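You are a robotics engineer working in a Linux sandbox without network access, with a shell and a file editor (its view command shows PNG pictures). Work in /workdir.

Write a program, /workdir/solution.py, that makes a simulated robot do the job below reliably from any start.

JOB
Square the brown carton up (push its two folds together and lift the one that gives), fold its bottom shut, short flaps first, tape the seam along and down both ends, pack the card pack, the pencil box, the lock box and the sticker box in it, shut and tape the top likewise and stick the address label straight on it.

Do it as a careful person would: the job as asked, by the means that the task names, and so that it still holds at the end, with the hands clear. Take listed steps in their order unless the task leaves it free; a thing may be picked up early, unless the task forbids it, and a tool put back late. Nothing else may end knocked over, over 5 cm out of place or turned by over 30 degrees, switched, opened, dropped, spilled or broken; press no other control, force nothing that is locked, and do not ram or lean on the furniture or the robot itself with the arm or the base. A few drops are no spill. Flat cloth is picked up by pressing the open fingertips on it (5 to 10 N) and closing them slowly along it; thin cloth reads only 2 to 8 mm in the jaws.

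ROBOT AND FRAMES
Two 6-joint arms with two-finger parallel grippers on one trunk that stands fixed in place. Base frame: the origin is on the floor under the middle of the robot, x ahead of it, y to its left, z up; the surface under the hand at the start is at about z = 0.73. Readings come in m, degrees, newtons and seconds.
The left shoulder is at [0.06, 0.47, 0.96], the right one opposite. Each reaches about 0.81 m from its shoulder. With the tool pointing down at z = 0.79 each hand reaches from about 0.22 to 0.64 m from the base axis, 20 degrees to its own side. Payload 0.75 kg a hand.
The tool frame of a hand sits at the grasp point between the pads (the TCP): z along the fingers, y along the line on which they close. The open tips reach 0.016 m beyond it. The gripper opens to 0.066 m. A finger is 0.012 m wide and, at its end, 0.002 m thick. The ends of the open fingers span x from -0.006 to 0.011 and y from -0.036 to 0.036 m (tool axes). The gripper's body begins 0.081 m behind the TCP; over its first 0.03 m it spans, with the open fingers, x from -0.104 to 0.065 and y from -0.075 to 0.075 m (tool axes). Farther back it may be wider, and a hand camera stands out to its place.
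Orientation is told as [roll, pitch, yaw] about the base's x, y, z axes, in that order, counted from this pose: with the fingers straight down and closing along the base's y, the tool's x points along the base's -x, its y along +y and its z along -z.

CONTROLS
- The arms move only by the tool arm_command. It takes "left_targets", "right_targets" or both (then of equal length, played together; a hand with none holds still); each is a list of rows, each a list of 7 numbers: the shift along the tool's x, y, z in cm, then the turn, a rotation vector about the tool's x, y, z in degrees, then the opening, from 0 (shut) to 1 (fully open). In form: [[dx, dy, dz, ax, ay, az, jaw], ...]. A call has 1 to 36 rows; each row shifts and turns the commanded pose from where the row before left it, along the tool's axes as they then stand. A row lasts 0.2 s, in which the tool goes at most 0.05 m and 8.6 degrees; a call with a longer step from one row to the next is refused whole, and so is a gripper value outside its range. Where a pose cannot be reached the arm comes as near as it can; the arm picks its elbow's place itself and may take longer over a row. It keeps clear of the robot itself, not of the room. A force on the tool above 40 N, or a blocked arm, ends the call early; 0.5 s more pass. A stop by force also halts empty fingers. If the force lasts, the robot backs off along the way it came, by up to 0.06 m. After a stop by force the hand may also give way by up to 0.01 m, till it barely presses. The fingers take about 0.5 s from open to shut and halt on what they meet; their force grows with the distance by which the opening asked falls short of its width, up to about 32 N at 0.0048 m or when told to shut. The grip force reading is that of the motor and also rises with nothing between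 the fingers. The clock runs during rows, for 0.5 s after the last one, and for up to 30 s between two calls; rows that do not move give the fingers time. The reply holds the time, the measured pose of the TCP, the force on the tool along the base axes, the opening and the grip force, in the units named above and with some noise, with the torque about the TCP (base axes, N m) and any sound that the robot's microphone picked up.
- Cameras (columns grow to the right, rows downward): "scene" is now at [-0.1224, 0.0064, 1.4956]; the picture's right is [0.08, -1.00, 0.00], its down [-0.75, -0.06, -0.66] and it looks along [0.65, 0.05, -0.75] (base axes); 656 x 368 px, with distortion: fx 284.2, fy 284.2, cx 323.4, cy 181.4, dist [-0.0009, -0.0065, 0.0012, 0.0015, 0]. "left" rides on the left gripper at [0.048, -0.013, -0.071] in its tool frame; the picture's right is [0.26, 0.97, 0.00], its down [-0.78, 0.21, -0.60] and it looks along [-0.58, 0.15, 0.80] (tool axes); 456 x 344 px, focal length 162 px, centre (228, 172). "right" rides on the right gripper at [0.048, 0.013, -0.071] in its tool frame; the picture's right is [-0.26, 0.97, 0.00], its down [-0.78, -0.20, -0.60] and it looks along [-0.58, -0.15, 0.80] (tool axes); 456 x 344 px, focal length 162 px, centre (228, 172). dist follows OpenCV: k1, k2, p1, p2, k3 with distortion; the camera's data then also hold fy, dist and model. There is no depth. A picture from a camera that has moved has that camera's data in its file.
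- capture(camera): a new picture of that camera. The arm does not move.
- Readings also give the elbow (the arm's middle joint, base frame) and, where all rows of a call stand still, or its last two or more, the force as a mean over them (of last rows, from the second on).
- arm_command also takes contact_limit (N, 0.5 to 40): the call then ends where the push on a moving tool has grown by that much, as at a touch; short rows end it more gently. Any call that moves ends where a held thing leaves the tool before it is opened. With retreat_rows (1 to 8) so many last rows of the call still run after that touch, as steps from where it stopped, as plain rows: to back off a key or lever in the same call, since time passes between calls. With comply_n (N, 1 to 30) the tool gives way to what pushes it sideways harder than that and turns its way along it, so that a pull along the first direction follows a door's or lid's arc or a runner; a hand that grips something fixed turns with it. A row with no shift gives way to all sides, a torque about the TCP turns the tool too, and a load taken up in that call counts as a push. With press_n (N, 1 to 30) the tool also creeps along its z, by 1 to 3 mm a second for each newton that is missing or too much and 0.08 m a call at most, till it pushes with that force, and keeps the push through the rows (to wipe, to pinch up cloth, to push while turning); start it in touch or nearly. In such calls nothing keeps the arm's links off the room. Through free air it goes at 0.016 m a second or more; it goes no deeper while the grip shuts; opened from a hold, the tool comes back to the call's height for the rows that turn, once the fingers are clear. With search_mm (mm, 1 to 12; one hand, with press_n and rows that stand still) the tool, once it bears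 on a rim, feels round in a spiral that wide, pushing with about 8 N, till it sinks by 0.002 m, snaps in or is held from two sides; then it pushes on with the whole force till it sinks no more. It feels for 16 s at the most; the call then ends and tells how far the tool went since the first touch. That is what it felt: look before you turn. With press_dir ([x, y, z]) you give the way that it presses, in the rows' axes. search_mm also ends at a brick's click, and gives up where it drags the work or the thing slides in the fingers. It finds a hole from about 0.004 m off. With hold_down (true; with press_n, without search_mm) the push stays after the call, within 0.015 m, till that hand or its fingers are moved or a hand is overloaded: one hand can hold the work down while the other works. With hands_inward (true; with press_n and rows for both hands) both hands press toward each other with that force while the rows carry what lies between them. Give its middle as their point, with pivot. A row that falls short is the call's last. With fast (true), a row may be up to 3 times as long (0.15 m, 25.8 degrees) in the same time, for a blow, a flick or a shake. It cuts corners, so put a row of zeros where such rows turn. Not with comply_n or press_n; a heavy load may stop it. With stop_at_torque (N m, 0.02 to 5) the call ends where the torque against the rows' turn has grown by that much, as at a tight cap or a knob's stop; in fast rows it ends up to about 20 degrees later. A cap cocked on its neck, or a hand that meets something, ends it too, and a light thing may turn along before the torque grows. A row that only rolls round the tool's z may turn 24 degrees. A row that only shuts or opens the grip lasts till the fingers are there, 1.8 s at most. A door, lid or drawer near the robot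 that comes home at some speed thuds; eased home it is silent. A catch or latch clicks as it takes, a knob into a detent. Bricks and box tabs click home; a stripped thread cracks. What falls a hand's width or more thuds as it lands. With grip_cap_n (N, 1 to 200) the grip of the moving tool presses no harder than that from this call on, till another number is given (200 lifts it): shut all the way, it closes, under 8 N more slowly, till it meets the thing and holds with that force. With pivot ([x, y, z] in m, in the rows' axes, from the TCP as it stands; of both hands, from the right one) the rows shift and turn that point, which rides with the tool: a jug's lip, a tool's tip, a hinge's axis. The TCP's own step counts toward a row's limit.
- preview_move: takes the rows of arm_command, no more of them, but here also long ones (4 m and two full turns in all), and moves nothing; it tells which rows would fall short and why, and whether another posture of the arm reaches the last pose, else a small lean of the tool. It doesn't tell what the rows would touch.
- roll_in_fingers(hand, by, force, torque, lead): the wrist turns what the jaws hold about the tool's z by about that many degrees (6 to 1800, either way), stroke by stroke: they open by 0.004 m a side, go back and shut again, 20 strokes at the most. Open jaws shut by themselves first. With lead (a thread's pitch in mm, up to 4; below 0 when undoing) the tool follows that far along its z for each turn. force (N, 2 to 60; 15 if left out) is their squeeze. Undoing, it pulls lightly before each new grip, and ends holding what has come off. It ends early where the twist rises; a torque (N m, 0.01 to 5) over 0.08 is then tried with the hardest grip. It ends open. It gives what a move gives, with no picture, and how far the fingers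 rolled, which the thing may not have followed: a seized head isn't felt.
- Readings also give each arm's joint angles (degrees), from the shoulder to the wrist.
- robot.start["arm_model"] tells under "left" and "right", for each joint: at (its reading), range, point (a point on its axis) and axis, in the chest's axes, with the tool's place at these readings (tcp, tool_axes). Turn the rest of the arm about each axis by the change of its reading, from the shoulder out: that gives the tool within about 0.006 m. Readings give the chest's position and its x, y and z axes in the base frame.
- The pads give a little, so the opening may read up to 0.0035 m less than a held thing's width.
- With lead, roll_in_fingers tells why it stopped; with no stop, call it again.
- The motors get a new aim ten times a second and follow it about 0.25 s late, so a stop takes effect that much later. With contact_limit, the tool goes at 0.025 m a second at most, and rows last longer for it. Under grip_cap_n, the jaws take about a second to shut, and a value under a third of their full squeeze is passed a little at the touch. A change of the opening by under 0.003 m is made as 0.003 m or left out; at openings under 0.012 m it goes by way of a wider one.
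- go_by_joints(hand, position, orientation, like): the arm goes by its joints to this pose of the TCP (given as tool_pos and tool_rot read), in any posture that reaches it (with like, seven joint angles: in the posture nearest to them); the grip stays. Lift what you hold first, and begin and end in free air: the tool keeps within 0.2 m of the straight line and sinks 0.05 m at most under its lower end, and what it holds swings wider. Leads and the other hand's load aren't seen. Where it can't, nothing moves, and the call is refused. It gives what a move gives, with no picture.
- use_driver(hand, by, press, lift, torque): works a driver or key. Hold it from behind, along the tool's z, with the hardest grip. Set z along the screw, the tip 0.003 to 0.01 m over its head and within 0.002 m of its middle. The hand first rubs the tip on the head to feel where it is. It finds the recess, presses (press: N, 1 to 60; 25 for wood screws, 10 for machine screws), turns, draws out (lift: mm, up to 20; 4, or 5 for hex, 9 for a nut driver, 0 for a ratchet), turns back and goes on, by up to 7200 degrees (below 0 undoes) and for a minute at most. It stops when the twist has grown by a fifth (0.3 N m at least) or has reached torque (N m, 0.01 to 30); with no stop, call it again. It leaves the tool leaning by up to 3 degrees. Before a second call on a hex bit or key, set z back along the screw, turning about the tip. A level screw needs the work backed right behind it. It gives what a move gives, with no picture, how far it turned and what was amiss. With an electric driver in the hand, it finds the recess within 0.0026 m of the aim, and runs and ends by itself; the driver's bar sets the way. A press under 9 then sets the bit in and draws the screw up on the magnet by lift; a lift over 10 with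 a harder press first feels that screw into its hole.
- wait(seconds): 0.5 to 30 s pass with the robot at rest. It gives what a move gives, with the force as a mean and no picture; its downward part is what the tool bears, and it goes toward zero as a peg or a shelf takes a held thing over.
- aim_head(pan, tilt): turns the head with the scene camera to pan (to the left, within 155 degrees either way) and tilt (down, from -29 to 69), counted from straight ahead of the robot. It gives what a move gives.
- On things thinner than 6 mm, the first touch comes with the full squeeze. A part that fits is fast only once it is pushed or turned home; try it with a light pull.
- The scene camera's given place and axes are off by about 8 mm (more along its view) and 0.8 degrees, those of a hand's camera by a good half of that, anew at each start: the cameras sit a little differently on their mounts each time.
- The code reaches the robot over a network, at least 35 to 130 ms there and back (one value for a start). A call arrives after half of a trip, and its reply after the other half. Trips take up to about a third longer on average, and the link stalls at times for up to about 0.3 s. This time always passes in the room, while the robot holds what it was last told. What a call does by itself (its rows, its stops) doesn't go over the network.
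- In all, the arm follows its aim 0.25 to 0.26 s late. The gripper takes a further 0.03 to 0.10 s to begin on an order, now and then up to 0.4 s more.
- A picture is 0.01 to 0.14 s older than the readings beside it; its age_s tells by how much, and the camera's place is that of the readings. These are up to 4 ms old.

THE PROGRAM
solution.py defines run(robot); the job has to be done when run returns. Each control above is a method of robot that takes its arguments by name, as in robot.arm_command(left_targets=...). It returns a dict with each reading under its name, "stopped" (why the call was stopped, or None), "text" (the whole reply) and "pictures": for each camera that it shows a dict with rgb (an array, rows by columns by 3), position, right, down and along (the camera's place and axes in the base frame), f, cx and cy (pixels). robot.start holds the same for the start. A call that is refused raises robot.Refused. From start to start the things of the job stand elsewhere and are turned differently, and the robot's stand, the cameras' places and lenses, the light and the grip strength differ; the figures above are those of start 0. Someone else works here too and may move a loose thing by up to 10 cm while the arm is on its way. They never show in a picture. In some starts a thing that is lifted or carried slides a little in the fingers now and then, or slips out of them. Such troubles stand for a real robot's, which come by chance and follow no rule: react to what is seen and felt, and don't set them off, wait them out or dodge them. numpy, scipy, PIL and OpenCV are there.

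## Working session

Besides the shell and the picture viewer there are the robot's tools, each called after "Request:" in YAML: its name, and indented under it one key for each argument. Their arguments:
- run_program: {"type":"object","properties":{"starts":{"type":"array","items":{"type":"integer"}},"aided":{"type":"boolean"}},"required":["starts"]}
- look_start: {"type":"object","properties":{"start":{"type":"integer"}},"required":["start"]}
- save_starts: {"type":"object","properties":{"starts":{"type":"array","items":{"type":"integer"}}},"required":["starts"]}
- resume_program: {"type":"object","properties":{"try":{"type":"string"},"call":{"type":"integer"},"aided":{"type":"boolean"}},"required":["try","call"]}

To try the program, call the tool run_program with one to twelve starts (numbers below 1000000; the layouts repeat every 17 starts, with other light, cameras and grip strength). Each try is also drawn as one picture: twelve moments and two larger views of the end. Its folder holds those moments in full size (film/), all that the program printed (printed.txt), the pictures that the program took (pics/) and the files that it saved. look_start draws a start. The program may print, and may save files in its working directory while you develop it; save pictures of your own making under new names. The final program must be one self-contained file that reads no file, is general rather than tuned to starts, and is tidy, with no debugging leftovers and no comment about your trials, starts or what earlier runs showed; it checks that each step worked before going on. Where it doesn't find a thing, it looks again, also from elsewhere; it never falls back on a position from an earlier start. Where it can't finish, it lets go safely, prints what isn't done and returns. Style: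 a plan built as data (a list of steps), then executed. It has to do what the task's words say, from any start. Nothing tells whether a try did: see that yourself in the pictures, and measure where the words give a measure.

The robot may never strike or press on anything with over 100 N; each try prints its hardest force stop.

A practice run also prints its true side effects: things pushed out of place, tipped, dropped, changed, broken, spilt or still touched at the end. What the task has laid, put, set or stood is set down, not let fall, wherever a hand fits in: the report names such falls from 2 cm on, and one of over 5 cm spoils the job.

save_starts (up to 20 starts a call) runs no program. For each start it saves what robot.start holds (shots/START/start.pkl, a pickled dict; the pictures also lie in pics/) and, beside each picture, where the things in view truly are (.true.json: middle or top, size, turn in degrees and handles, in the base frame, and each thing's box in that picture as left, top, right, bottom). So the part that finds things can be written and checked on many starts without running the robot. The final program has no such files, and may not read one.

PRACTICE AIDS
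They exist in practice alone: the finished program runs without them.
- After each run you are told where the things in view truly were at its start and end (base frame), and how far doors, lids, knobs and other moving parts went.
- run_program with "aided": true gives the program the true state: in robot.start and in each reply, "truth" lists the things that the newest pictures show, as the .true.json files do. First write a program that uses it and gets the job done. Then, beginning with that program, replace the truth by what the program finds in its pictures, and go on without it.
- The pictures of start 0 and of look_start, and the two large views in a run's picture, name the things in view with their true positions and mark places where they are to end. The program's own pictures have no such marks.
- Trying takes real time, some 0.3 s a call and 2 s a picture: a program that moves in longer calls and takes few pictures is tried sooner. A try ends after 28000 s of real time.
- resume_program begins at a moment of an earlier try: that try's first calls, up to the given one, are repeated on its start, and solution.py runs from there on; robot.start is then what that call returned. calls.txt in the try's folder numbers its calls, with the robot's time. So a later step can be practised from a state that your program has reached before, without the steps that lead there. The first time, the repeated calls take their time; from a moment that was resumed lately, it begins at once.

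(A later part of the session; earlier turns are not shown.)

```bash
cd /workdir; cat src/50_hands.py src/60_holds.py
```

```text
# ---------------------------------------------------------------- moving the hands

REST = {"left": np.array([15.0, -15, 120, 10, 65, 0]), "right": np.array([15.0, -15, 120, 10, 65, 0])}
Load = namedtuple("Load", "weight middle points")
NO_LOAD = Load(0.0, np.zeros(3), np.zeros((0, 3)))


def rows_between(a, b, step, turn):
    return max(1, int(np.ceil(max(apart(a, b) / (step, turn)) - 1e-6)))


def joint_line(hand, *stations):
    """Poses along straight lines in joint space."""
    poses = []
    for a, b in zip(stations, stations[1:]):
        count = 1 + int(max(np.abs(b - a).max() / 9, *apart(pose_at(hand, a), pose_at(hand, b)) / (0.036, 7.2)))
        poses += [pose_at(hand, a + (b - a) * share) for share in shares(count)]
    return poses


class Hands:
    """Moves the arms. Poses here are true ones: the joints' offsets and friction are allowed for."""

    def __init__(self, robot):
        self.robot, self.reading, self.heard = robot, robot.start, ""
        self.offsets = {hand: np.zeros(6) for hand in SIDE}
        self.mount = {hand: inv(self.read(hand)) @ camera_place(robot.start["pictures"][hand]) for hand in SIDE}
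        self.camera_error = {camera: np.zeros(6) for camera in ("scene", *SIDE)}
        self.sent = {hand: self.read(hand) for hand in SIDE}
        self.aim = dict(self.sent)
        self.jaw = {hand: min(1.0, self.gap(hand) / WIDE_OPEN) for hand in SIDE}
        self.heading = {hand: np.zeros(6) for hand in SIDE}
        self.trim = {hand: np.zeros(6) for hand in SIDE}
        self.load = {hand: NO_LOAD for hand in SIDE}
        self.room = {}

    # readings

    def read(self, hand):
        turn = Rotation.from_euler("xyz", self.reading[hand + "_tool_rot"], degrees=True).as_matrix()
        return T(self.reading[hand + "_tool_pos"], turn @ DOWN)

    def true(self, hand, read_pose, offsets=None):
        joints, load = joints_for(hand, read_pose)[0], self.load[hand]
        flex = JOINT_FLEX * joint_torques(hand, joints, -load.weight * Z, load.middle)
        return pose_at(hand, joints + flex + (self.offsets[hand] if offsets is None else offsets))

    def at(self, hand):
        return self.true(hand, self.read(hand))

    def tips(self, hand):
        return app(self.at(hand), 0.016 * Z)

    def gap(self, hand):
        return self.reading[hand + "_finger_gap"]

    def moment(self, hand):
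        return np.array(self.reading[hand + "_moment"])

    def call(self, control, **arguments):
        reply = getattr(self.robot, control)(**arguments)
        if "left_tool_pos" in reply:
            self.reading = reply
        self.heard += " " + str(reply.get("heard", ""))
        return reply

    # pictures

    def camera(self, name, told, error=None, offsets=None):
        """Where a camera truly is when it is told to be there."""
        error = self.camera_error[name] if error is None else error
        if name == "scene":
            return nudged(told, error)
        return self.true(name, told @ inv(self.mount[name]), offsets) @ nudged(self.mount[name], error)

    def view(self, name):
        picture = self.call("capture", camera=name)["pictures"][name]
        view = View(picture, self.camera(name, camera_place(picture)))
        view.name, view.told = name, camera_place(picture)
        return view

    # moves

    def anchor(self, hand):
        """Makes the robot's commanded pose a known one."""
        angles = Rotation.from_matrix(self.read(hand)[:3, :3] @ DOWN).as_euler("xyz", degrees=True)
        self.sent[hand], self.aim[hand] = self.read(hand), self.at(hand)
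        self.call("go_by_joints", hand=hand, position=self.read(hand)[:3, 3].tolist(), orientation=angles.tolist())

    def orders(self, hand, poses):
        """The poses to command so that the hand truly follows these."""
        before, heading, load, out = joints_for(hand, self.aim[hand])[0], self.heading[hand], self.load[hand], []
        for pose in poses:
            joints, spare = joints_for(hand, pose)
            if spare < -6 or np.abs(joints - before).max() > 200:
                raise Trouble(f"the {hand} arm cannot reach {pose[:3, 3].round(3)} that way")
            heading = np.clip(heading + (joints - before) / 0.3, -1, 1)
            bearing = (JOINT_GIVE + JOINT_FLEX) * joint_torques(hand, joints, load.weight * Z, load.middle)
            bearing += JOINT_SAG * joint_torques(hand, joints, Z, -0.1 * Z)
            extra = JOINT_LAG * heading + bearing + self.trim[hand] - self.offsets[hand]
            out.append(pose_at(hand, joints + extra))
            before = joints
        self.heading[hand] = heading
        return out

    def play(self, paths, jaws=None, **options):
        """Runs one pose a row for each hand; a jaw is one value or one a row. False if a force stopped it."""
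        count = max(map(len, paths.values()))
        padded = lambda values: list(values) + [values[-1]] * (count - len(values))
        jaws = {hand: padded(np.atleast_1d((jaws or {}).get(hand, self.jaw[hand]))) for hand in paths}
        orders = {hand: self.orders(hand, padded(poses)) for hand, poses in paths.items()}
        done = 0
        while done < count:
            rows, last, source = {hand: [] for hand in paths}, dict(self.sent), []
            for k in range(done, count):
                parts = max(rows_between(last[hand], orders[hand][k], 0.049, 8.5) for hand in paths)
                if source and len(source) + parts > 36:
                    break
                for hand in paths:
                    start = last[hand]
                    for share in shares(parts):
                        pose = mix(start, orders[hand][k], share)
                        change, last[hand] = inv(last[hand]) @ pose, pose
                        rows[hand].append([*map(float, change[:3, 3] * 100), *map(float, rotv(change[:3, :3])), float(jaws[hand][k])])
                source += [k] * parts
            reply = self.call("arm_command", **{hand + "_targets": rows[hand] for hand in paths}, **options)
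            self.sent, done = last, source[-1] + 1
            self.jaw.update({hand: jaws[hand][done - 1] for hand in paths})
            short = [key.split()[0] for key in reply if "out of reach" in key]
            for hand in paths if reply["stopped"] else short:
                self.sent[hand], self.aim[hand] = self.read(hand), self.at(hand)
            if short:
                raise Trouble(f"the {short[0]} arm fell short of its aim")
            if reply["stopped"] and "held thing left" not in reply["stopped"]:
                return False
            for hand in paths:
                if reply["stopped"] and hand in reply["stopped"].split(":")[0] and self.load[hand].weight:
                    self.load[hand] = NO_LOAD
                    raise Trouble(f"what the {hand} hand carried has slipped out of its fingers")
            if reply["stopped"]:
                done = source[int(reply["stopped"].split("row ")[1].split()[0].strip(":")) - 1]
        self.aim.update({hand: poses[-1] for hand, poses in paths.items()})
        return True

    def move(self, ways, jaws=None, step=0.035, turn=7.0, hold=0, **options):
        """Straight lines through the poses; the hands keep in step from pose to pose."""
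        ways = {hand: [way] if isinstance(way, np.ndarray) else list(way) for hand, way in ways.items()}
        paths = {hand: [self.aim[hand]] for hand in ways}
        for k in range(max(map(len, ways.values()))):
            goals = {hand: way[min(k, len(way) - 1)] for hand, way in ways.items()}
            count = max(rows_between(paths[hand][-1], goal, step, turn) for hand, goal in goals.items())
            for hand, goal in goals.items():
                start = paths[hand][-1]
                paths[hand] += [mix(start, goal, share) for share in shares(count)]
        if not self.play({hand: path[1:] + path[-1:] * hold for hand, path in paths.items()}, jaws, **options):
            raise Trouble("a move was stopped by a force")

    def grip(self, jaws, force=200):
        rows = 3 if force > 30 else 6
        self.play({hand: [self.aim[hand]] * rows for hand in jaws}, jaws, grip_cap_n=force)

    def settle(self, *hands, within=0.002):
        """Takes out what the hands still miss their aim by; for hands in free air."""
        for doubt in (0.5, 0.0):
            off = [hand for hand in hands if np.linalg.norm(self.tips(hand) - app(self.aim[hand], 0.016 * Z)) > within]
            for hand in off:
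                miss = joints_for(hand, self.aim[hand])[0] - joints_for(hand, self.at(hand))[0]
                reversal = (np.sign(miss) - self.heading[hand]) * (np.abs(miss) > 0.15)
                self.heading[hand] = self.heading[hand] + reversal
                self.trim[hand] = np.clip(self.trim[hand] + miss * (np.abs(miss) > 0.15) - doubt * reversal * JOINT_LAG, -3, 3)
            if off:
                self.play({hand: [self.aim[hand]] for hand in off})

    # free ways

    def points(self, hand, pose, jaw=None):
        return np.vstack([hand_points(pose, self.jaw[hand] if jaw is None else jaw), app(pose, self.load[hand].points)])

    def spare(self, hand, pose):
        """How many degrees the joints keep from their ends."""
        joints, spare = joints_for(hand, pose)
        return min(spare + 4, joints_for(hand, pose_at(hand, joints - self.offsets[hand]))[1])

    def hovering(self, hand, pose, by):
        """The pose raised by this much, leaning toward the shoulder as far as the arm needs to reach it."""
        point = app(pose, 0.016 * Z) + by * Z
        axis = unit(np.cross(Z, shoulder(hand) - point))
        poses = [tip(point, rotm(axis * lean) @ pose[:3, :3]) for lean in range(0, 31, 3)]
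        return max(poses, key=lambda pose: min(self.spare(hand, pose), 8))

    def clearance(self, hand, poses, jaw=None, ignore=(), other=None):
        """The least room along the poses: from the table, the robot, the things on the table and the other hand."""
        own = np.vstack([self.points(hand, pose, jaw) for pose in poses])
        arm = np.vstack([forearm_points(hand, joints_for(hand, pose)[0]) for pose in poses])
        room = [min(self.spare(hand, pose) for pose in poses) * 0.006, own[:, 2].min() - TABLE + 0.012, off_the_robot(own) + 0.012]
        for name, boxes in self.room.items():
            for box in boxes if name not in ignore else ():
                room += [box_distance(own, *box).min(), box_distance(arm, *box).min() - 0.03]
        if other is not None:
            theirs = self.points(OTHER[hand], other)
            their_arm = forearm_points(OTHER[hand], joints_for(OTHER[hand], other)[0])
            room += [cdist(own, theirs).min() - 0.025, cdist(own, their_arm).min() - 0.04, cdist(arm, theirs).min() - 0.04]
        return min(room)

    def route(self, hand, goal, jaw, ignore=(), other=None):
        """The shortest of many ways to the goal that keeps clear of everything known."""
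        start = self.aim[hand]
        other = self.aim[OTHER[hand]] if other is None else other
        room = lambda poses: self.clearance(hand, poses, jaw, ignore, other)
        ends = room([start]), room([goal])
        first, last = joints_for(hand, start)[0], joints_for(hand, goal)[0]
        random = np.random.default_rng(0)
        near = lambda pose, back, up: joints_for(hand, raised(backed(pose, back), up))[0]
        exits = [(0, 0), (0, 0.05), (0.04, 0.02), (0, 0.1), (0.06, 0.08), (0, 0.17)]
        middles = [[], [REST[hand]], [(first + last) / 2 - [12, 12, 0, 0, 0, 0]]]
        middles += [[(first + last) / 2 + random.normal(size=6) * [18, 18, 18, 25, 20, 25]] for _ in range(8)]
        ways = [[first, *([near(start, *a)] if any(a) else []), *middle, *([near(goal, *b)] if any(b) else []), last]
                for a in exits for b in exits for middle in middles]
        ways.sort(key=lambda way: np.abs(np.diff(way, axis=0) * [2, 2, 1.5, 1, 1, 1]).max(1).sum())
        best = (-np.inf, None)
        for way in ways:
            poses = joint_line(hand, *way)
            slack = 0.0
            for pose in poses[::-1]:
                needed = min(0.022, *(end - 0.002 + 0.3 * apart(pose, place)[0] for end, place in zip(ends, (start, goal))))
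                slack = min(slack, room([pose]) - needed)
                if slack < best[0]:
                    break
            if slack >= 0:
                return poses
            if slack > best[0]:
                best = (slack, poses)
        if best[0] < -0.012:
            raise Trouble(f"no free way for the {hand} hand to {goal[:3, 3].round(3)}")
        return best[1]

    def travel(self, goals, jaws=None, ignore=()):
        """Takes the hands through free air to their goals, together where their ways keep apart."""
        jaws = jaws or {}
        wide = {hand: max(self.jaw[hand], jaws.get(hand, 0)) for hand in goals}
        for hand in goals:
            self.trim[hand] = np.zeros(6)
        batches = [{hand: None} for hand in goals]
        if len(goals) == 2:
            paths = {hand: self.route(hand, goal, wide[hand], ignore, goals[OTHER[hand]]) for hand, goal in goals.items()}
            pairs = [[path[min(k, len(path) - 1)] for path in paths.values()] for k in range(max(map(len, paths.values())))]
            if all(cdist(*map(self.points, paths, pair)).min() > 0.05 for pair in pairs):
                batches = [paths]
        for batch in batches:
            paths = {hand: path or self.route(hand, goals[hand], wide[hand], ignore) for hand, path in batch.items()}
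            if not self.play(paths, jaws):
                raise Trouble("a hand met something on its way")

    def rest(self, *hands):
        self.travel({hand: pose_at(hand, REST[hand]) for hand in hands or SIDE})


# ---------------------------------------------------------------- where the hands go on the carton

END = {"left": 1.0, "right": -1.0}
DIAGONAL = 36.0
TIP_CORNER = (-0.006, 0, 0.016)
ROLLER, ROLLER_RADIUS = np.array([0.141, -0.05, 0]), 0.0125
GUN_GRIP = T([-0.056, -0.017, -0.002], Ry(-20) @ DOWN @ Rz(180))
GUN_HANGING = T([-0.05, -0.02, 0], Ry(-38) @ DOWN @ Rz(180))


def fold_touch(flat, hand, y, z, lean):
    """Both fingertips against one fold of the flat carton, their heels no lower than the table."""
    return flat @ tip([0, y, max(z, 0.016 * np.sin(np.radians(lean)) + 0.003 * (hand == "right"))], Rz(-90 * END[hand]) @ Ry(-lean) @ DOWN, TIP_CORNER)


def opening(flat, angle, roll, leans, force):
    """Both hands pushing on the folds while the carton opens to this angle, rolled over its right lower crease."""
    crease = np.array([-HALF_LONG, BOARD])
    left = crease + (2 * HALF_LONG + BOARD) * Rz(roll)[:2, 0] - [0, 0.002 - roll * 0.0003]
    right = crease + (2 * HALF_WIDE + BOARD) * Rz(180 - angle + roll)[:2, 0] - [0, 0.006 - roll * 0.0003]
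    push = flat[:3, :3] @ [0, *unit(left - right) * force]
    pushes = -push * [1, 1, 0] - 0.15 * force * Z, push
    return {hand: (fold_touch(flat, hand, *point, lean), push) for hand, point, lean, push in zip(SIDE, (left, right), leans, pushes)}


def roof_pinch(skew, pitch=30):
    """The right hand on the upper bottom flap of the lying carton, in the carton's place; the flap bends with the pitch."""
    hinge = (HALF_WIDE + BOARD / 2) * Rz(skew)[:, 0] + [0, -0.005, LONG_HINGE]
    return T(hinge, Ry(pitch)) @ T((FLAP - 0.012) * Z, Ry(90) @ Rz(25) @ pointing(X, -Z))


def flap_pinch(place, flap, angle, skew=0.0, lean=None, reach=0.054):
    """A light pinch in which a flap can swing, the way the outer finger pushes, and the jaws' opening."""
    along, tilt, leans = {0: (-0.07, -25, (30, 6, 24, 42, 44)), 2: (-0.02, 0, (25, 6, 20, 28, 28))}.get(flap, (0, 0, (30, 6, 24, 43, 48)))
    lean = np.interp(angle, (-40, 0, 45, 90, 115), leans) if lean is None else lean
    across = np.radians(abs(angle + lean))
    gap = (BOARD * np.cos(across) + (FLAP - reach) * np.sin(across)) * np.clip((100 - angle - lean) / 25, 0, 1)
    hinge = place @ T(turn=Rz(90 * flap - 90)) @ T([along, (HALF_WIDE, HALF_LONG)[flap % 2], (LONG_HINGE, SHORT_HINGE)[flap % 2]], Rz(skew))
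    pose = hinge @ tip(Rx(angle) @ [0, BOARD, reach], Rx(-lean) @ Ry(tilt) @ DOWN, (0, gap / 2, 0.016))
    return pose @ T(turn=Rz(180 * (flap > 0))), -hinge[:3, :3] @ Rx(angle) @ Y, max(0, gap - 0.002) / WIDE_OPEN


def toggle(place, x, y, z, lean=33, away=0):
    """The right hand's open fingers over both short flaps, leaning over the right wall."""
    return place @ tip([x, y, SHORT_HINGE + z], Rx(away) @ Ry(-lean) @ DOWN)


def holding(place, x, z=0.0, y=0.065):
    """The left hand's shut fingers laid over the shut flaps."""
    return place @ tip([x, y, LID + 0.002 + z], Rz(-90) @ Rx(-60) @ Ry(-8) @ DOWN)


def item_grip(turn, pitch, along=0.0, height=0.005):
    """The fingers on the long sides of a box, in the box's place."""
    return T(turn=Rz(turn)) @ tip([along, 0, height + 0.006 * abs(np.sin(np.radians(pitch)))], Ry(pitch) @ DOWN)


def stack_place(place, end, height):
    """The place of a box in the carton, in the half toward this end."""
    return place @ T([0, end * 0.0505, 2 * BOARD - ON_BOTTOM + height], Rz(-90 * end))


def spreading(place, hand, angle):
    """Shut fingers inside a long flap, pushing it outward to this angle; the left hand has the right flap."""
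    side = place @ T(turn=Rz(90 + 90 * END[hand]))
    return side @ tip([HALF_WIDE, 0, LONG_HINGE] + Ry(-angle) @ [-0.004, 0, 0.058], Rx(12 - 12 * END[hand]) @ Ry(12) @ DOWN)


def gun_at(place, y, z, raise_by, x=0.0):
    """The gun's place with its roller's middle there and its handle raised toward the near end."""
    turn = np.array([-Y, Z, -X]).T @ Rz(-raise_by)
    return place @ T(np.array([x, y, z]) - turn @ ROLLER, turn)


def corner_grip(line, hand, roll, pitch, off=0.0):
    """Open fingers round an upright edge of the carton; the line's x runs through two such edges."""
    end = END[hand]
    turn = pointing(-end * X, end * Y)
    turn = turn if turn[2, 0] > 0 else turn @ Rz(180)
    return line @ T(turn=Rx(-roll)) @ T([end * 0.102, 0, 0], Rz(DIAGONAL - 45)) @ tip([end * off, 0, 0], Ry(-end * pitch) @ turn)
```

```bash
cd /workdir; cat src/62_sketches.py src/65_job.py src/72_erect.py src/74_fold.py src/90_plan.py
```

```text
# ---------------------------------------------------------------- the room that the steps take up

Sketch = namedtuple("Sketch", "poses points feet")
FLAP_HANDS = ("left", "left", "right", "right")
FOLD_LEANS = {"left": 13, "right": 22}
OPENING = np.array([[35, 0, 20, 20, 12], [80, 0, 45, 10, 8], [105, 12, 55, 0, 8], [135, 25, 70, 0, 8], [110, 8, 60, 0, 6], [85, 0, 50, 0, 2]])
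LYING_SKEW = -20.0
TOGGLE_OUT = ((0.032, -0.005, 0.005, 25, 5), (0.012, -0.015, 0.04, 15, 10), (-0.005, -0.03, 0.075, 12, 15), (-0.01, -0.04, 0.12, 12, 15))
STANDING, SPREAD = T([0.012, 0.009, 0], Rz(-45)), -35.0
FLIP_HEIGHT, FLIP_PITCH = 0.022, 26.0
STACKS = {"card pack": (1, None), "pencil box": (-1, None), "lock box": (-1, "pencil box"), "sticker box": (1, "card pack")}
GUN_POINTS = np.vstack([box_points(raised(place, -TABLE - GUN_HEIGHT), size) for place, size in boxes_of("gun", [0, 0, 0])])


def sketch(poses, points, feet):
    """What a step takes up round the origin of its spot: (hand, pose, jaw), further points, and points that need the table under them."""
    return Sketch([pose[:2] for pose in poses], np.vstack([hand_points(*pose[1:]) for pose in poses] + points), feet)


def carton_points(turn, height, flaps=OPEN, skew=0.0, lying=False):
    return box_points(*carton_box(Carton([0, 0, turn], skew, flaps, height, lying))) - TABLE * Z


def diagonal(spot, height, flipped=False):
    """The line through two upright edges of the carton round which it is turned over."""
    return raised(on_table(spot), height) @ T(turn=Rz(90 + (DIAGONAL if flipped else -DIAGONAL)))


def popping_sketch():
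    poses = [(hand, fold_touch(T(), hand, y, z, FOLD_LEANS[hand]), 0.7) for hand, y in zip(SIDE, (0.123, -0.275)) for z in (0.002, 0.05)]
    return sketch(poses, [box_points(FLAT_MIDDLE, FLAT_SIZE)], rectangle(FLAT_MIDDLE, (0.07, 0.36)))


def opening_sketch():
    poses = [(hand, pose, 0.7) for angle, roll, *leans, force in OPENING[1:] for hand, (pose, _) in opening(T(), angle, roll, leans, force).items()]
    pinch = raised(place_of(Carton([0, 0, 0], LYING_SKEW, OPEN, ON_FLAPS, True)), -TABLE) @ roof_pinch(LYING_SKEW)
    poses += [("right", shifted(pinch, by), 1) for by in ([0, 0, 0], [-0.028, 0, -0.025])]
    return sketch(poses, [carton_points(0, ON_FLAPS, skew=LYING_SKEW, lying=True)], rectangle(T(), (0.13, 0.21)))


def working_sketch():
    poses, points = [], [carton_points(turn, ON_FLAPS) for turn in (-45, -30, -15, 0)]
    for height, rest in ((ON_FLAPS, 0), (ON_BOTTOM, SPREAD)):
        place = T(height * Z)
        poses += [(hand, flap_pinch(place, flap, angle)[0], 0.5) for flap, hand in enumerate(FLAP_HANDS) for angle in ((rest, 92), (0, 112))[flap % 2]]
        poses += [("right", toggle(place, 0.045, 0, -0.02), 1), ("left", holding(place, -0.018), 0), ("left", holding(place, 0.045), 0)]
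        guns = [gun_at(place, *at) for at in ((-0.135, 0.07, 82), (-0.12, 0.005, 82), (0, 0.06, 55), (0.121, 0.045, 30), (0.121, 0.01, 30))]
        poses += [("right", gun @ GUN_HANGING, 0.33) for gun in guns]
        points += [app(gun, GUN_POINTS) for gun in guns] + [carton_points(0, height, (rest, 0, rest, 0))]
    line = raised(diagonal([0, 0, 0], ON_FLAPS - FLIP_HEIGHT), -TABLE)
    poses += [(hand, corner_grip(line, hand, 0, FLIP_PITCH, off), 1) for hand in SIDE for off in (0, 0.04)]
    stood = raised(STANDING, ON_FLAPS)
    poses += [("right", stood @ roof_pinch(LYING_SKEW, 0), 1), ("left", flap_pinch(stood, 1, 0, LYING_SKEW)[0], 1)]
    return sketch(poses, points, rectangle(T(), (0.07, 0.14)))


def packing_sketch():
    place, line = T(ON_BOTTOM * Z), raised(diagonal([0, 0, 0], ON_BOTTOM + FLIP_HEIGHT, True), -TABLE)
    poses = [(hand, corner_grip(line, hand, 180, -FLIP_PITCH, off), 1) for hand in SIDE for off in (0, 0.04)]
    poses += [("left", stack_place(place, end, 0.06) @ item_grip(0, 0, 0.014), 1) for end in (1, -1)]
    poses += [(hand, spreading(place, hand, angle), 0) for hand in SIDE for angle in (0, -70)]
    poses += [(FLAP_HANDS[flap], flap_pinch(place, flap, 0)[0], 1) for flap in (1, 3)]
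    return sketch(poses, [carton_points(turn, ON_BOTTOM) for turn in (0, 30)], rectangle(T(), (0.07, 0.12)))


SKETCHES = {"popping": popping_sketch(), "opening": opening_sketch(), "working": working_sketch(), "packing": packing_sketch()}


# ---------------------------------------------------------------- what is known of the table

THINGS = ("flat", "gun", "feeder", *ITEMS)
UNSEEN = {"things": [(on_table([0.45, 0, 0]), (0.56, 1.4, 0.08))], "leaflet": [(on_table([0.7, -0.2, 0]), (0.22, 0.6, 0.3))]}


class Job:
    def __init__(self, robot):
        self.hands = Hands(robot)
        self.hands.room = dict(UNSEEN)
        self.spots, self.packed, self.chosen = {}, {}, {}
        self.table = self.carton = None

    def note(self, name, spot):
        """Takes down where a thing lies; None when it has left the table."""
        if spot is None:
            self.spots.pop(name, None)
            self.hands.room.pop(name, None)
        else:
            self.spots[name], self.hands.room[name] = np.array(spot, float), boxes_of(name, spot)

    def note_carton(self, carton=None, **changes):
        self.carton = (carton or self.carton)._replace(**changes)
        self.hands.room["carton"] = [carton_box(self.carton)]

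    def outlooks(self, *free):
        """Sets of views: from where the cameras are, then with the free hands at other places."""
        yield [self.hands.view(name) for name in ("scene", *free)]
        for k in (None, 1, 3, 5):
            try:
                self.hands.travel({hand: pose_at(hand, REST[hand] if k is None else SURVEY[hand][k]) for hand in free})
            except Trouble:
                continue
            yield [self.hands.view(name) for name in ("scene", *free)]

    def look_for(self, name, *free):
        for views in self.outlooks(*free):
            spot = find(views, name, self.spots.get(name))
            if spot is not None:
                self.note(name, spot)
                return spot
        raise Trouble(f"the {name} is nowhere to be seen")

    def see_carton(self, *cameras, shift=0.01, skew=1.0, flaps=3.0):
        """Fits the carton to new pictures; the numbers tell how sure its last state is. False if it isn't there."""
        views = [self.hands.view(name) for name in ("scene", *cameras)]
        state = lambda values: self.carton._replace(spot=values[:3], skew=values[3], flaps=tuple(values[4:]))
        fit = Fit(views, lambda values: carton_shape(state(values)), [*self.carton.spot, self.carton.skew, *self.carton.flaps],
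                  [shift, shift, shift * 400, skew, *np.broadcast_to(flaps, 4)])
        if fit.score < 0.4 or fit.seen < 20:
            return False
        self.note_carton(state(fit.values))
        return True

    def on_top(self, points):
        """How far points keep inside the table's edge."""
        return (app(inv(self.table), points)[:, :2] * [1, -1]).min()

    def room_at(self, drawn, spot):
        """The room that a sketch laid at a spot leaves to each thing and to the robot's own limits."""
        place = on_table(spot)
        points = app(place, drawn.points)
        room = {name: min(box_distance(points, *box).min() for box in self.hands.room[name]) for name in self.spots if name != "flat"}
        room["reach"] = 0.003 * min(self.hands.spare(hand, place @ pose) for hand, pose in drawn.poses)
        room["robot"] = min(off_the_robot(hand_points(place @ pose, 1)) for _, pose in drawn.poses) + 0.012
        room["table"] = self.on_top(app(place, drawn.feet))
        return room

    def merit(self, drawn, spot):
        """Up to 2 cm of room counts; a box that has to be moved aside costs a little."""
        room = self.room_at(drawn, spot)
        fixed = np.minimum([value for name, value in room.items() if name not in ITEMS], 0.02)
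        return fixed.min() + 0.1 * fixed.sum() - 0.0015 * sum(room.get(name, 1) < 0.012 for name in ITEMS)

    def choose(self, stage, xs, ys, turns, cost=lambda spot: 0):
        spots = map(np.array, itertools.product(xs, ys, turns))
        self.chosen[stage] = max(spots, key=lambda spot: self.merit(SKETCHES[stage], spot) - cost(spot))

    def reserved(self):
        """Points that the coming stages will take up, down at the small boxes' height."""
        places = [(on_table(spot), SKETCHES[stage]) for stage, spot in self.chosen.items()]
        if "flat" in self.spots:
            places.append((mix(on_table(self.spots["flat"]), on_table(self.chosen["popping"]), 0.5), sketch([], [box_points(FLAT_MIDDLE, FLAT_SIZE)], None)))
        return np.vstack([app(place, drawn.points[drawn.points[:, 2] < 0.055]) for place, drawn in places])


def survey(job):
    """Finds all things, and tunes the arms and cameras to them."""
    hands = job.hands
    hands.call("aim_head", pan=-6, tilt=50)
    for hand in SIDE:
        hands.anchor(hand)
    hands.rest()
    views = [hands.view("scene")]
    for stations in zip(*SURVEY.values()):
        hands.travel({hand: pose_at(hand, joints) for hand, joints in zip(SIDE, stations)})
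        views += [hands.view(hand) for hand in SIDE]
    spots = {name: spot for name in THINGS for spot in [find(views[:1], name)] if spot is not None}
    spots = tune(hands, views, spots)
    job.table = find_table(views[0])
    spots.update(feeder=find(views[:1], "feeder"), leaflet=find_leaflet(views[0]))
    for name in THINGS:
        if spots.get(name) is None:
            spots[name] = job.look_for(name, *SIDE)
    hands.room = {"leaflet": UNSEEN["leaflet"]} if spots["leaflet"] is None else {}
    for name, spot in spots.items():
        job.note(name, spot)


# ---------------------------------------------------------------- opening the carton and standing it up

def choose_spots(job):
    """Where the flat carton is squeezed, where it opens, where it is shut and taped, and where it is packed."""
    flat = job.spots["flat"]
    job.choose("opening", np.arange(0.39, 0.47, 0.02), np.arange(-0.24, -0.07, 0.02), (-10, 0, 10), lambda spot: 0.01 * spot[1])
    job.choose("working", np.arange(0.37, 0.44, 0.01), np.arange(-0.13, -0.04, 0.015), (45, 50, 55, 60))
    job.choose("packing", np.arange(0.34, 0.43, 0.01), np.arange(-0.04, 0.05, 0.01), (-31, -24, -17))
    job.choose("popping", flat[0] + np.arange(-7, 5) * 0.015, flat[1] + np.arange(-5, 9) * 0.015, (flat[2], -20, 0),
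               lambda spot: 0.03 * np.linalg.norm((spot - flat)[:2]) + 0.008 * (spot[2] != flat[2]))


def slide_flat(job):
    """Draws the flat carton under the fingertips to where both hands can get at its folds."""
    hands = job.hands
    least = lambda spot: min(value for name, value in job.room_at(SKETCHES["popping"], spot).items() if name not in ITEMS)
    for _ in range(5):
        flat, goal = job.look_for("flat", *SIDE), job.chosen["popping"]
        if least(flat) > min(0.008, least(goal) - 0.004):
            job.chosen["popping"] = flat
            return
        turning = abs(goal[2] - flat[2]) > 6
        way = [mix(on_table(flat), on_table(goal if turning else [*goal[:2], flat[2]]), share) for share in np.linspace(0, 1, 7)]
        grips = {}
        for hand in SIDE if turning else ["right"]:
            ys = {"left": (0.06, 0.02), "right": (-0.17, -0.2) if turning else (-0.09, -0.13, -0.17)}[hand]
            options = [tip([x, y, 0.011], Rz(turn) @ DOWN) for y in ys for x in (0, -0.08) for turn in (0, -45 * END[hand], -90 * END[hand])]
            grips[hand] = max(options, key=lambda grip: min(0.03, *(hands.clearance(hand, [raised(place @ grip, 0.03)], 1, ["flat"]) for place in way[::6])))
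        hands.travel({hand: raised(way[0] @ grip, 0.035) for hand, grip in grips.items()}, {hand: 1 for hand in grips})
        push = lambda grip, k: 3 * unit((way[-1] @ grip - way[0] @ grip)[:3, 3]) * (k > 0) - 8 * Z
        hands.move({hand: [pressing(hand, place @ grip, push(grip, k)) for k, place in enumerate(way)] for hand, grip in grips.items()}, step=0.01, turn=3)
        hands.move({hand: raised(way[-1] @ grip, 0.05) for hand, grip in grips.items()}, step=0.02)
        job.note("flat", spot_of(way[-1]))
    raise Trouble("the flat carton would not slide into reach")


def squeezing(flat, angle, roll, leans, force):
    """The aims for a squeeze. The left arm is wound up by 14 N at most; beyond that the right one pushes it back."""
    (left, left_push), (right, right_push) = opening(flat, angle, roll, leans, force).values()
    aim = pressing("left", left, left_push * min(1, 14 / max(force, 1)), TIP_CORNER)
    give = (aim - pressing("left", left, left_push, TIP_CORNER))[:3, 3] @ flat[:3, 1] * flat[:3, 1]
    return {"left": aim, "right": pressing("right", shifted(right, give), right_push, TIP_CORNER)}


def square_up(job):
    """Pushes the folds together, lifts the right one, and bends the creases on past square so that they stay open."""
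    hands, flat, end = job.hands, on_table(job.spots["flat"]), on_table(job.chosen["opening"])
    touch = lambda y, z: {hand: fold_touch(flat, hand, -0.0755 + END[hand] * y, z, FOLD_LEANS[hand]) for hand in SIDE}

    def squeeze(start, stage, count):
        stages = [start + (stage - start) * share for share in shares(count)]
        places = [mix(flat, end, np.interp(angle, (35, 70), (0, 1)) if start[0] < 70 else 1) for angle, *_ in stages]
        aims = [squeezing(place, angle, roll, leans, force) for place, (angle, roll, *leans, force) in zip(places, stages)]
        hands.move({hand: [aim[hand] for aim in aims] for hand in SIDE}, step=0.008, turn=4)
        return stage

    hands.travel(touch(0.196, 0.045), {hand: 0.7 for hand in SIDE})
    hands.move(touch(0.196, 0.016), step=0.012)
    hands.settle(*SIDE)
    hands.move({hand: [touch(0.196, 0)[hand], touch(0.179, 0)[hand]] for hand in SIDE}, step=0.004)
    stage = np.array([0, 0, *FOLD_LEANS.values(), 0.0])
    for angle, force in ((0, 12), (16, 18)):
        stage = squeeze(stage, np.array([angle, 0, *FOLD_LEANS.values(), force]), 4)
    for force in (18, 24, 29):
        stage = squeeze(stage, np.r_[OPENING[0, :4], force], 4)
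        if np.linalg.norm(np.subtract(*(app(hands.at(hand), TIP_CORNER) for hand in SIDE))) < 0.359:
            break
    else:
        squeeze(stage, np.array([0, 0, *FOLD_LEANS.values(), 3.0]), 4)
        hands.move({hand: [touch(0.196, 0.008)[hand], touch(0.196, 0.05)[hand]] for hand in SIDE}, step=0.012)
        raise Trouble("the carton would not give")
    for next_stage in OPENING:
        stage = squeeze(stage, next_stage, 1 + int(abs(next_stage[0] - stage[0]) / 6))
    resting = opening(end, 62, 0, (50, 0), 0)
    hands.move({"left": [shifted(resting["left"][0], end[:3, :3] @ [0, 0.015, 0.004])], "right": resting["right"][0]}, step=0.01)
    hands.move({"left": raised(hands.aim["left"], 0.05), "right": shifted(resting["right"][0], [0, -0.03, 0.04])}, step=0.02)
    job.note("flat", None)
    job.note_carton(Carton(job.chosen["opening"], LYING_SKEW, OPEN, ON_FLAPS, True))
    hands.rest()
    if not job.see_carton(*SIDE, skew=8) or job.carton.skew < -40:
        raise Trouble("the carton has not stayed open")


def stand_up(job):
    """Lifts the open carton by its upper bottom flap, which swings it upright, and stands it on its top flaps."""
    hands, tube = job.hands, job.carton
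    pinch = place_of(tube) @ roof_pinch(tube.skew)
    before = shifted(raised(pinch, -0.024), on_table(tube.spot)[:3, :3] @ [-0.03, 0, 0])
    hands.travel({"right": raised(before, 0.06)}, {"right": 1})
    hands.move({"right": [before, raised(pinch, -0.024)]}, step=0.012)
    hands.play({"right": [raised(pinch, z) for z in (-0.02, -0.016, -0.01, -0.005, 0, 0)]}, {"right": 0}, grip_cap_n=200)
    if not 0.001 < hands.gap("right") < 0.008:
        raise Trouble("the carton's flap is not between the fingers")
    standing = Carton(spot_of(on_table(job.chosen["working"]) @ STANDING), LYING_SKEW, OPEN, ON_FLAPS)
    end = place_of(standing) @ roof_pinch(LYING_SKEW, 0)
    way = [T([*mix(pinch, end, along)[:2, 3], height], mix(pinch, end, turned)[:3, :3])
           for along, height, turned in ((0.05, 0.97, 0.13), (0.12, 1.01, 0.45), (0.3, 1.045, 0.8), (0.75, 1.02, 1.0), (1, 0.985, 1.03))]
    hands.move({"right": way}, step=0.015, turn=5)
    hands.move({"right": pressing("right", end, -3 * Z)}, step=0.005)
    hands.grip({"right": 0.6})
    hands.move({"right": backed(end, 0.06)}, step=0.02)
    job.note_carton(standing)
    hands.rest("right")
    if not job.see_carton(*SIDE, shift=0.015, skew=10):
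        raise Trouble("the carton does not stand upright")


# ---------------------------------------------------------------- folding the flaps

def pinch_flaps(job, *flaps):
    """Takes these flaps lightly between the fingertips."""
    hands, carton = job.hands, job.carton
    holds = {FLAP_HANDS[flap]: flap_pinch(place_of(carton), flap, carton.flaps[flap], carton.skew)[0] for flap in flaps}
    wide = 1 if flaps[0] % 2 else 0.6
    hands.travel({hand: hands.hovering(hand, backed(hold, 0.03), 0.025) for hand, hold in holds.items()}, {hand: wide for hand in holds})
    hands.move(holds, step=0.012)
    hands.grip({hand: 0 for hand in holds}, 8)
    if any(hands.gap(hand) < 0.001 for hand in holds):
        hands.grip({hand: wide for hand in holds})
        hands.move({hand: backed(hold, 0.05) for hand, hold in holds.items()})
        raise Trouble("a flap is not between the fingers")


def swing_flaps(job, flaps, goal):
    """Turns pinched flaps inward; the jaws make way as a flap slants between them."""
    hands, place = job.hands, place_of(job.carton)
    for stop in sweep(min(job.carton.flaps[flap] for flap in flaps), goal, 28):
        paths, jaws = {}, {}
        for flap in flaps:
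            hand, angles = FLAP_HANDS[flap], np.linspace(job.carton.flaps[flap], stop, 8)[1:]
            poses, ways, jaws[hand] = zip(*(flap_pinch(place, flap, angle) for angle in angles))
            paths[hand] = [pressing(hand, pose, way * (2 + 0.06 * max(angle, 0))) for pose, way, angle in zip(poses, ways, angles)]
        free = hands.play(paths, jaws)
        job.note_carton(flaps=tuple(stop if flap in flaps else angle for flap, angle in enumerate(job.carton.flaps)))
        if not free or any(apart(hands.at(FLAP_HANDS[flap]), flap_pinch(place, flap, stop)[0])[0] > 0.018 for flap in flaps):
            raise Trouble("a flap has jammed")


def fold_short_flaps(job):
    """Squares the carton and turns it to its working spot by its short flaps, and folds them in."""
    hands, start, goal = job.hands, job.carton, job.chosen["working"]
    pinch_flaps(job, 1, 3)
    states = [start._replace(skew=start.skew * (1 - share)) for share in shares(3)]
    states += [start._replace(skew=0.0, spot=start.spot + (goal - start.spot) * share) for share in shares(10)]
    hands.move({FLAP_HANDS[flap]: [flap_pinch(place_of(state), flap, 0, state.skew)[0] for state in states] for flap in (1, 3)}, step=0.01, turn=4)
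    job.note_carton(states[-1], flaps=(start.flaps[0], 0, start.flaps[2], 0))
    swing_flaps(job, (1, 3), 110)


def fold_long_flaps(job):
    """The right hand keeps both short flaps down until the left long flap is over them; then it folds the other."""
    hands, place = job.hands, place_of(job.carton)
    let_go = lambda flap: raised(backed(flap_pinch(place, flap, 110)[0], 0.07), 0.045)
    hands.move({"right": [let_go(3), toggle(place, 0.045, -0.02, 0.1)]}, {"right": 0}, step=0.02)
    hands.grip({"right": 1})
    hands.move({"right": [pressing("right", toggle(place, 0.045, y, z), -force * Z) for y, z, force in
                          ((-0.02, 0.05, 0), (-0.018, -0.012, 7), (0, -0.02, 10))]}, step=0.008)
    hands.move({"left": let_go(1)}, step=0.02)
    pinch_flaps(job, 0)
    swing_flaps(job, (0,), 36)
    hands.grip({"right": 0.3})
    hands.move({"right": [toggle(place, *way) for way in TOGGLE_OUT]}, step=0.012, turn=5)
    swing_flaps(job, (0,), 90)
    pinch_flaps(job, 2)
    swing_flaps(job, (2,), 90)
    hands.move({"left": [pressing("left", holding(place, x, z), -force * Z) for x, z, force in
                         ((0.016, 0.004, 7), (-0.018, 0.008, 8), (-0.018, 0, 18))]}, step=0.005, turn=4)
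    hands.move({"right": raised(backed(hands.aim["right"], 0.05), 0.04)}, step=0.02)
    job.note_carton(flaps=SHUT)


# ---------------------------------------------------------------- the plan

Step = namedtuple("Step", "name action back", defaults=(0,))  # after a trouble the work goes on from so many steps back
PLAN = [
    Step("look over the table", survey),
    Step("choose where to work", choose_spots),
    Step("make room", make_room),
    Step("bring the flat carton into reach", slide_flat),
    Step("square the carton up", square_up, 1),
    Step("stand it bottom up", stand_up),
    Step("fold the bottom's short flaps", fold_short_flaps),
    Step("fold the bottom's long flaps", fold_long_flaps, 1),
]
TRIES = 3


def carry_out(job, at=0):
    """Works through the plan; gives the steps that are not done."""
    troubles = [0] * len(PLAN)
    while at < len(PLAN):
        try:
            PLAN[at].action(job)
            at += 1
        except (Trouble, job.hands.robot.Refused) as trouble:
            print(f"Trouble in the step '{PLAN[at].name}': {trouble}")
            troubles[at] += 1
            if troubles[at] == TRIES:
                break
            at -= PLAN[at].back
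    return PLAN[at:]


def run(robot):
    undone = carry_out(Job(robot))
    print("Not done: " + "; ".join(step.name for step in undone) if undone else "The job is done.")
```

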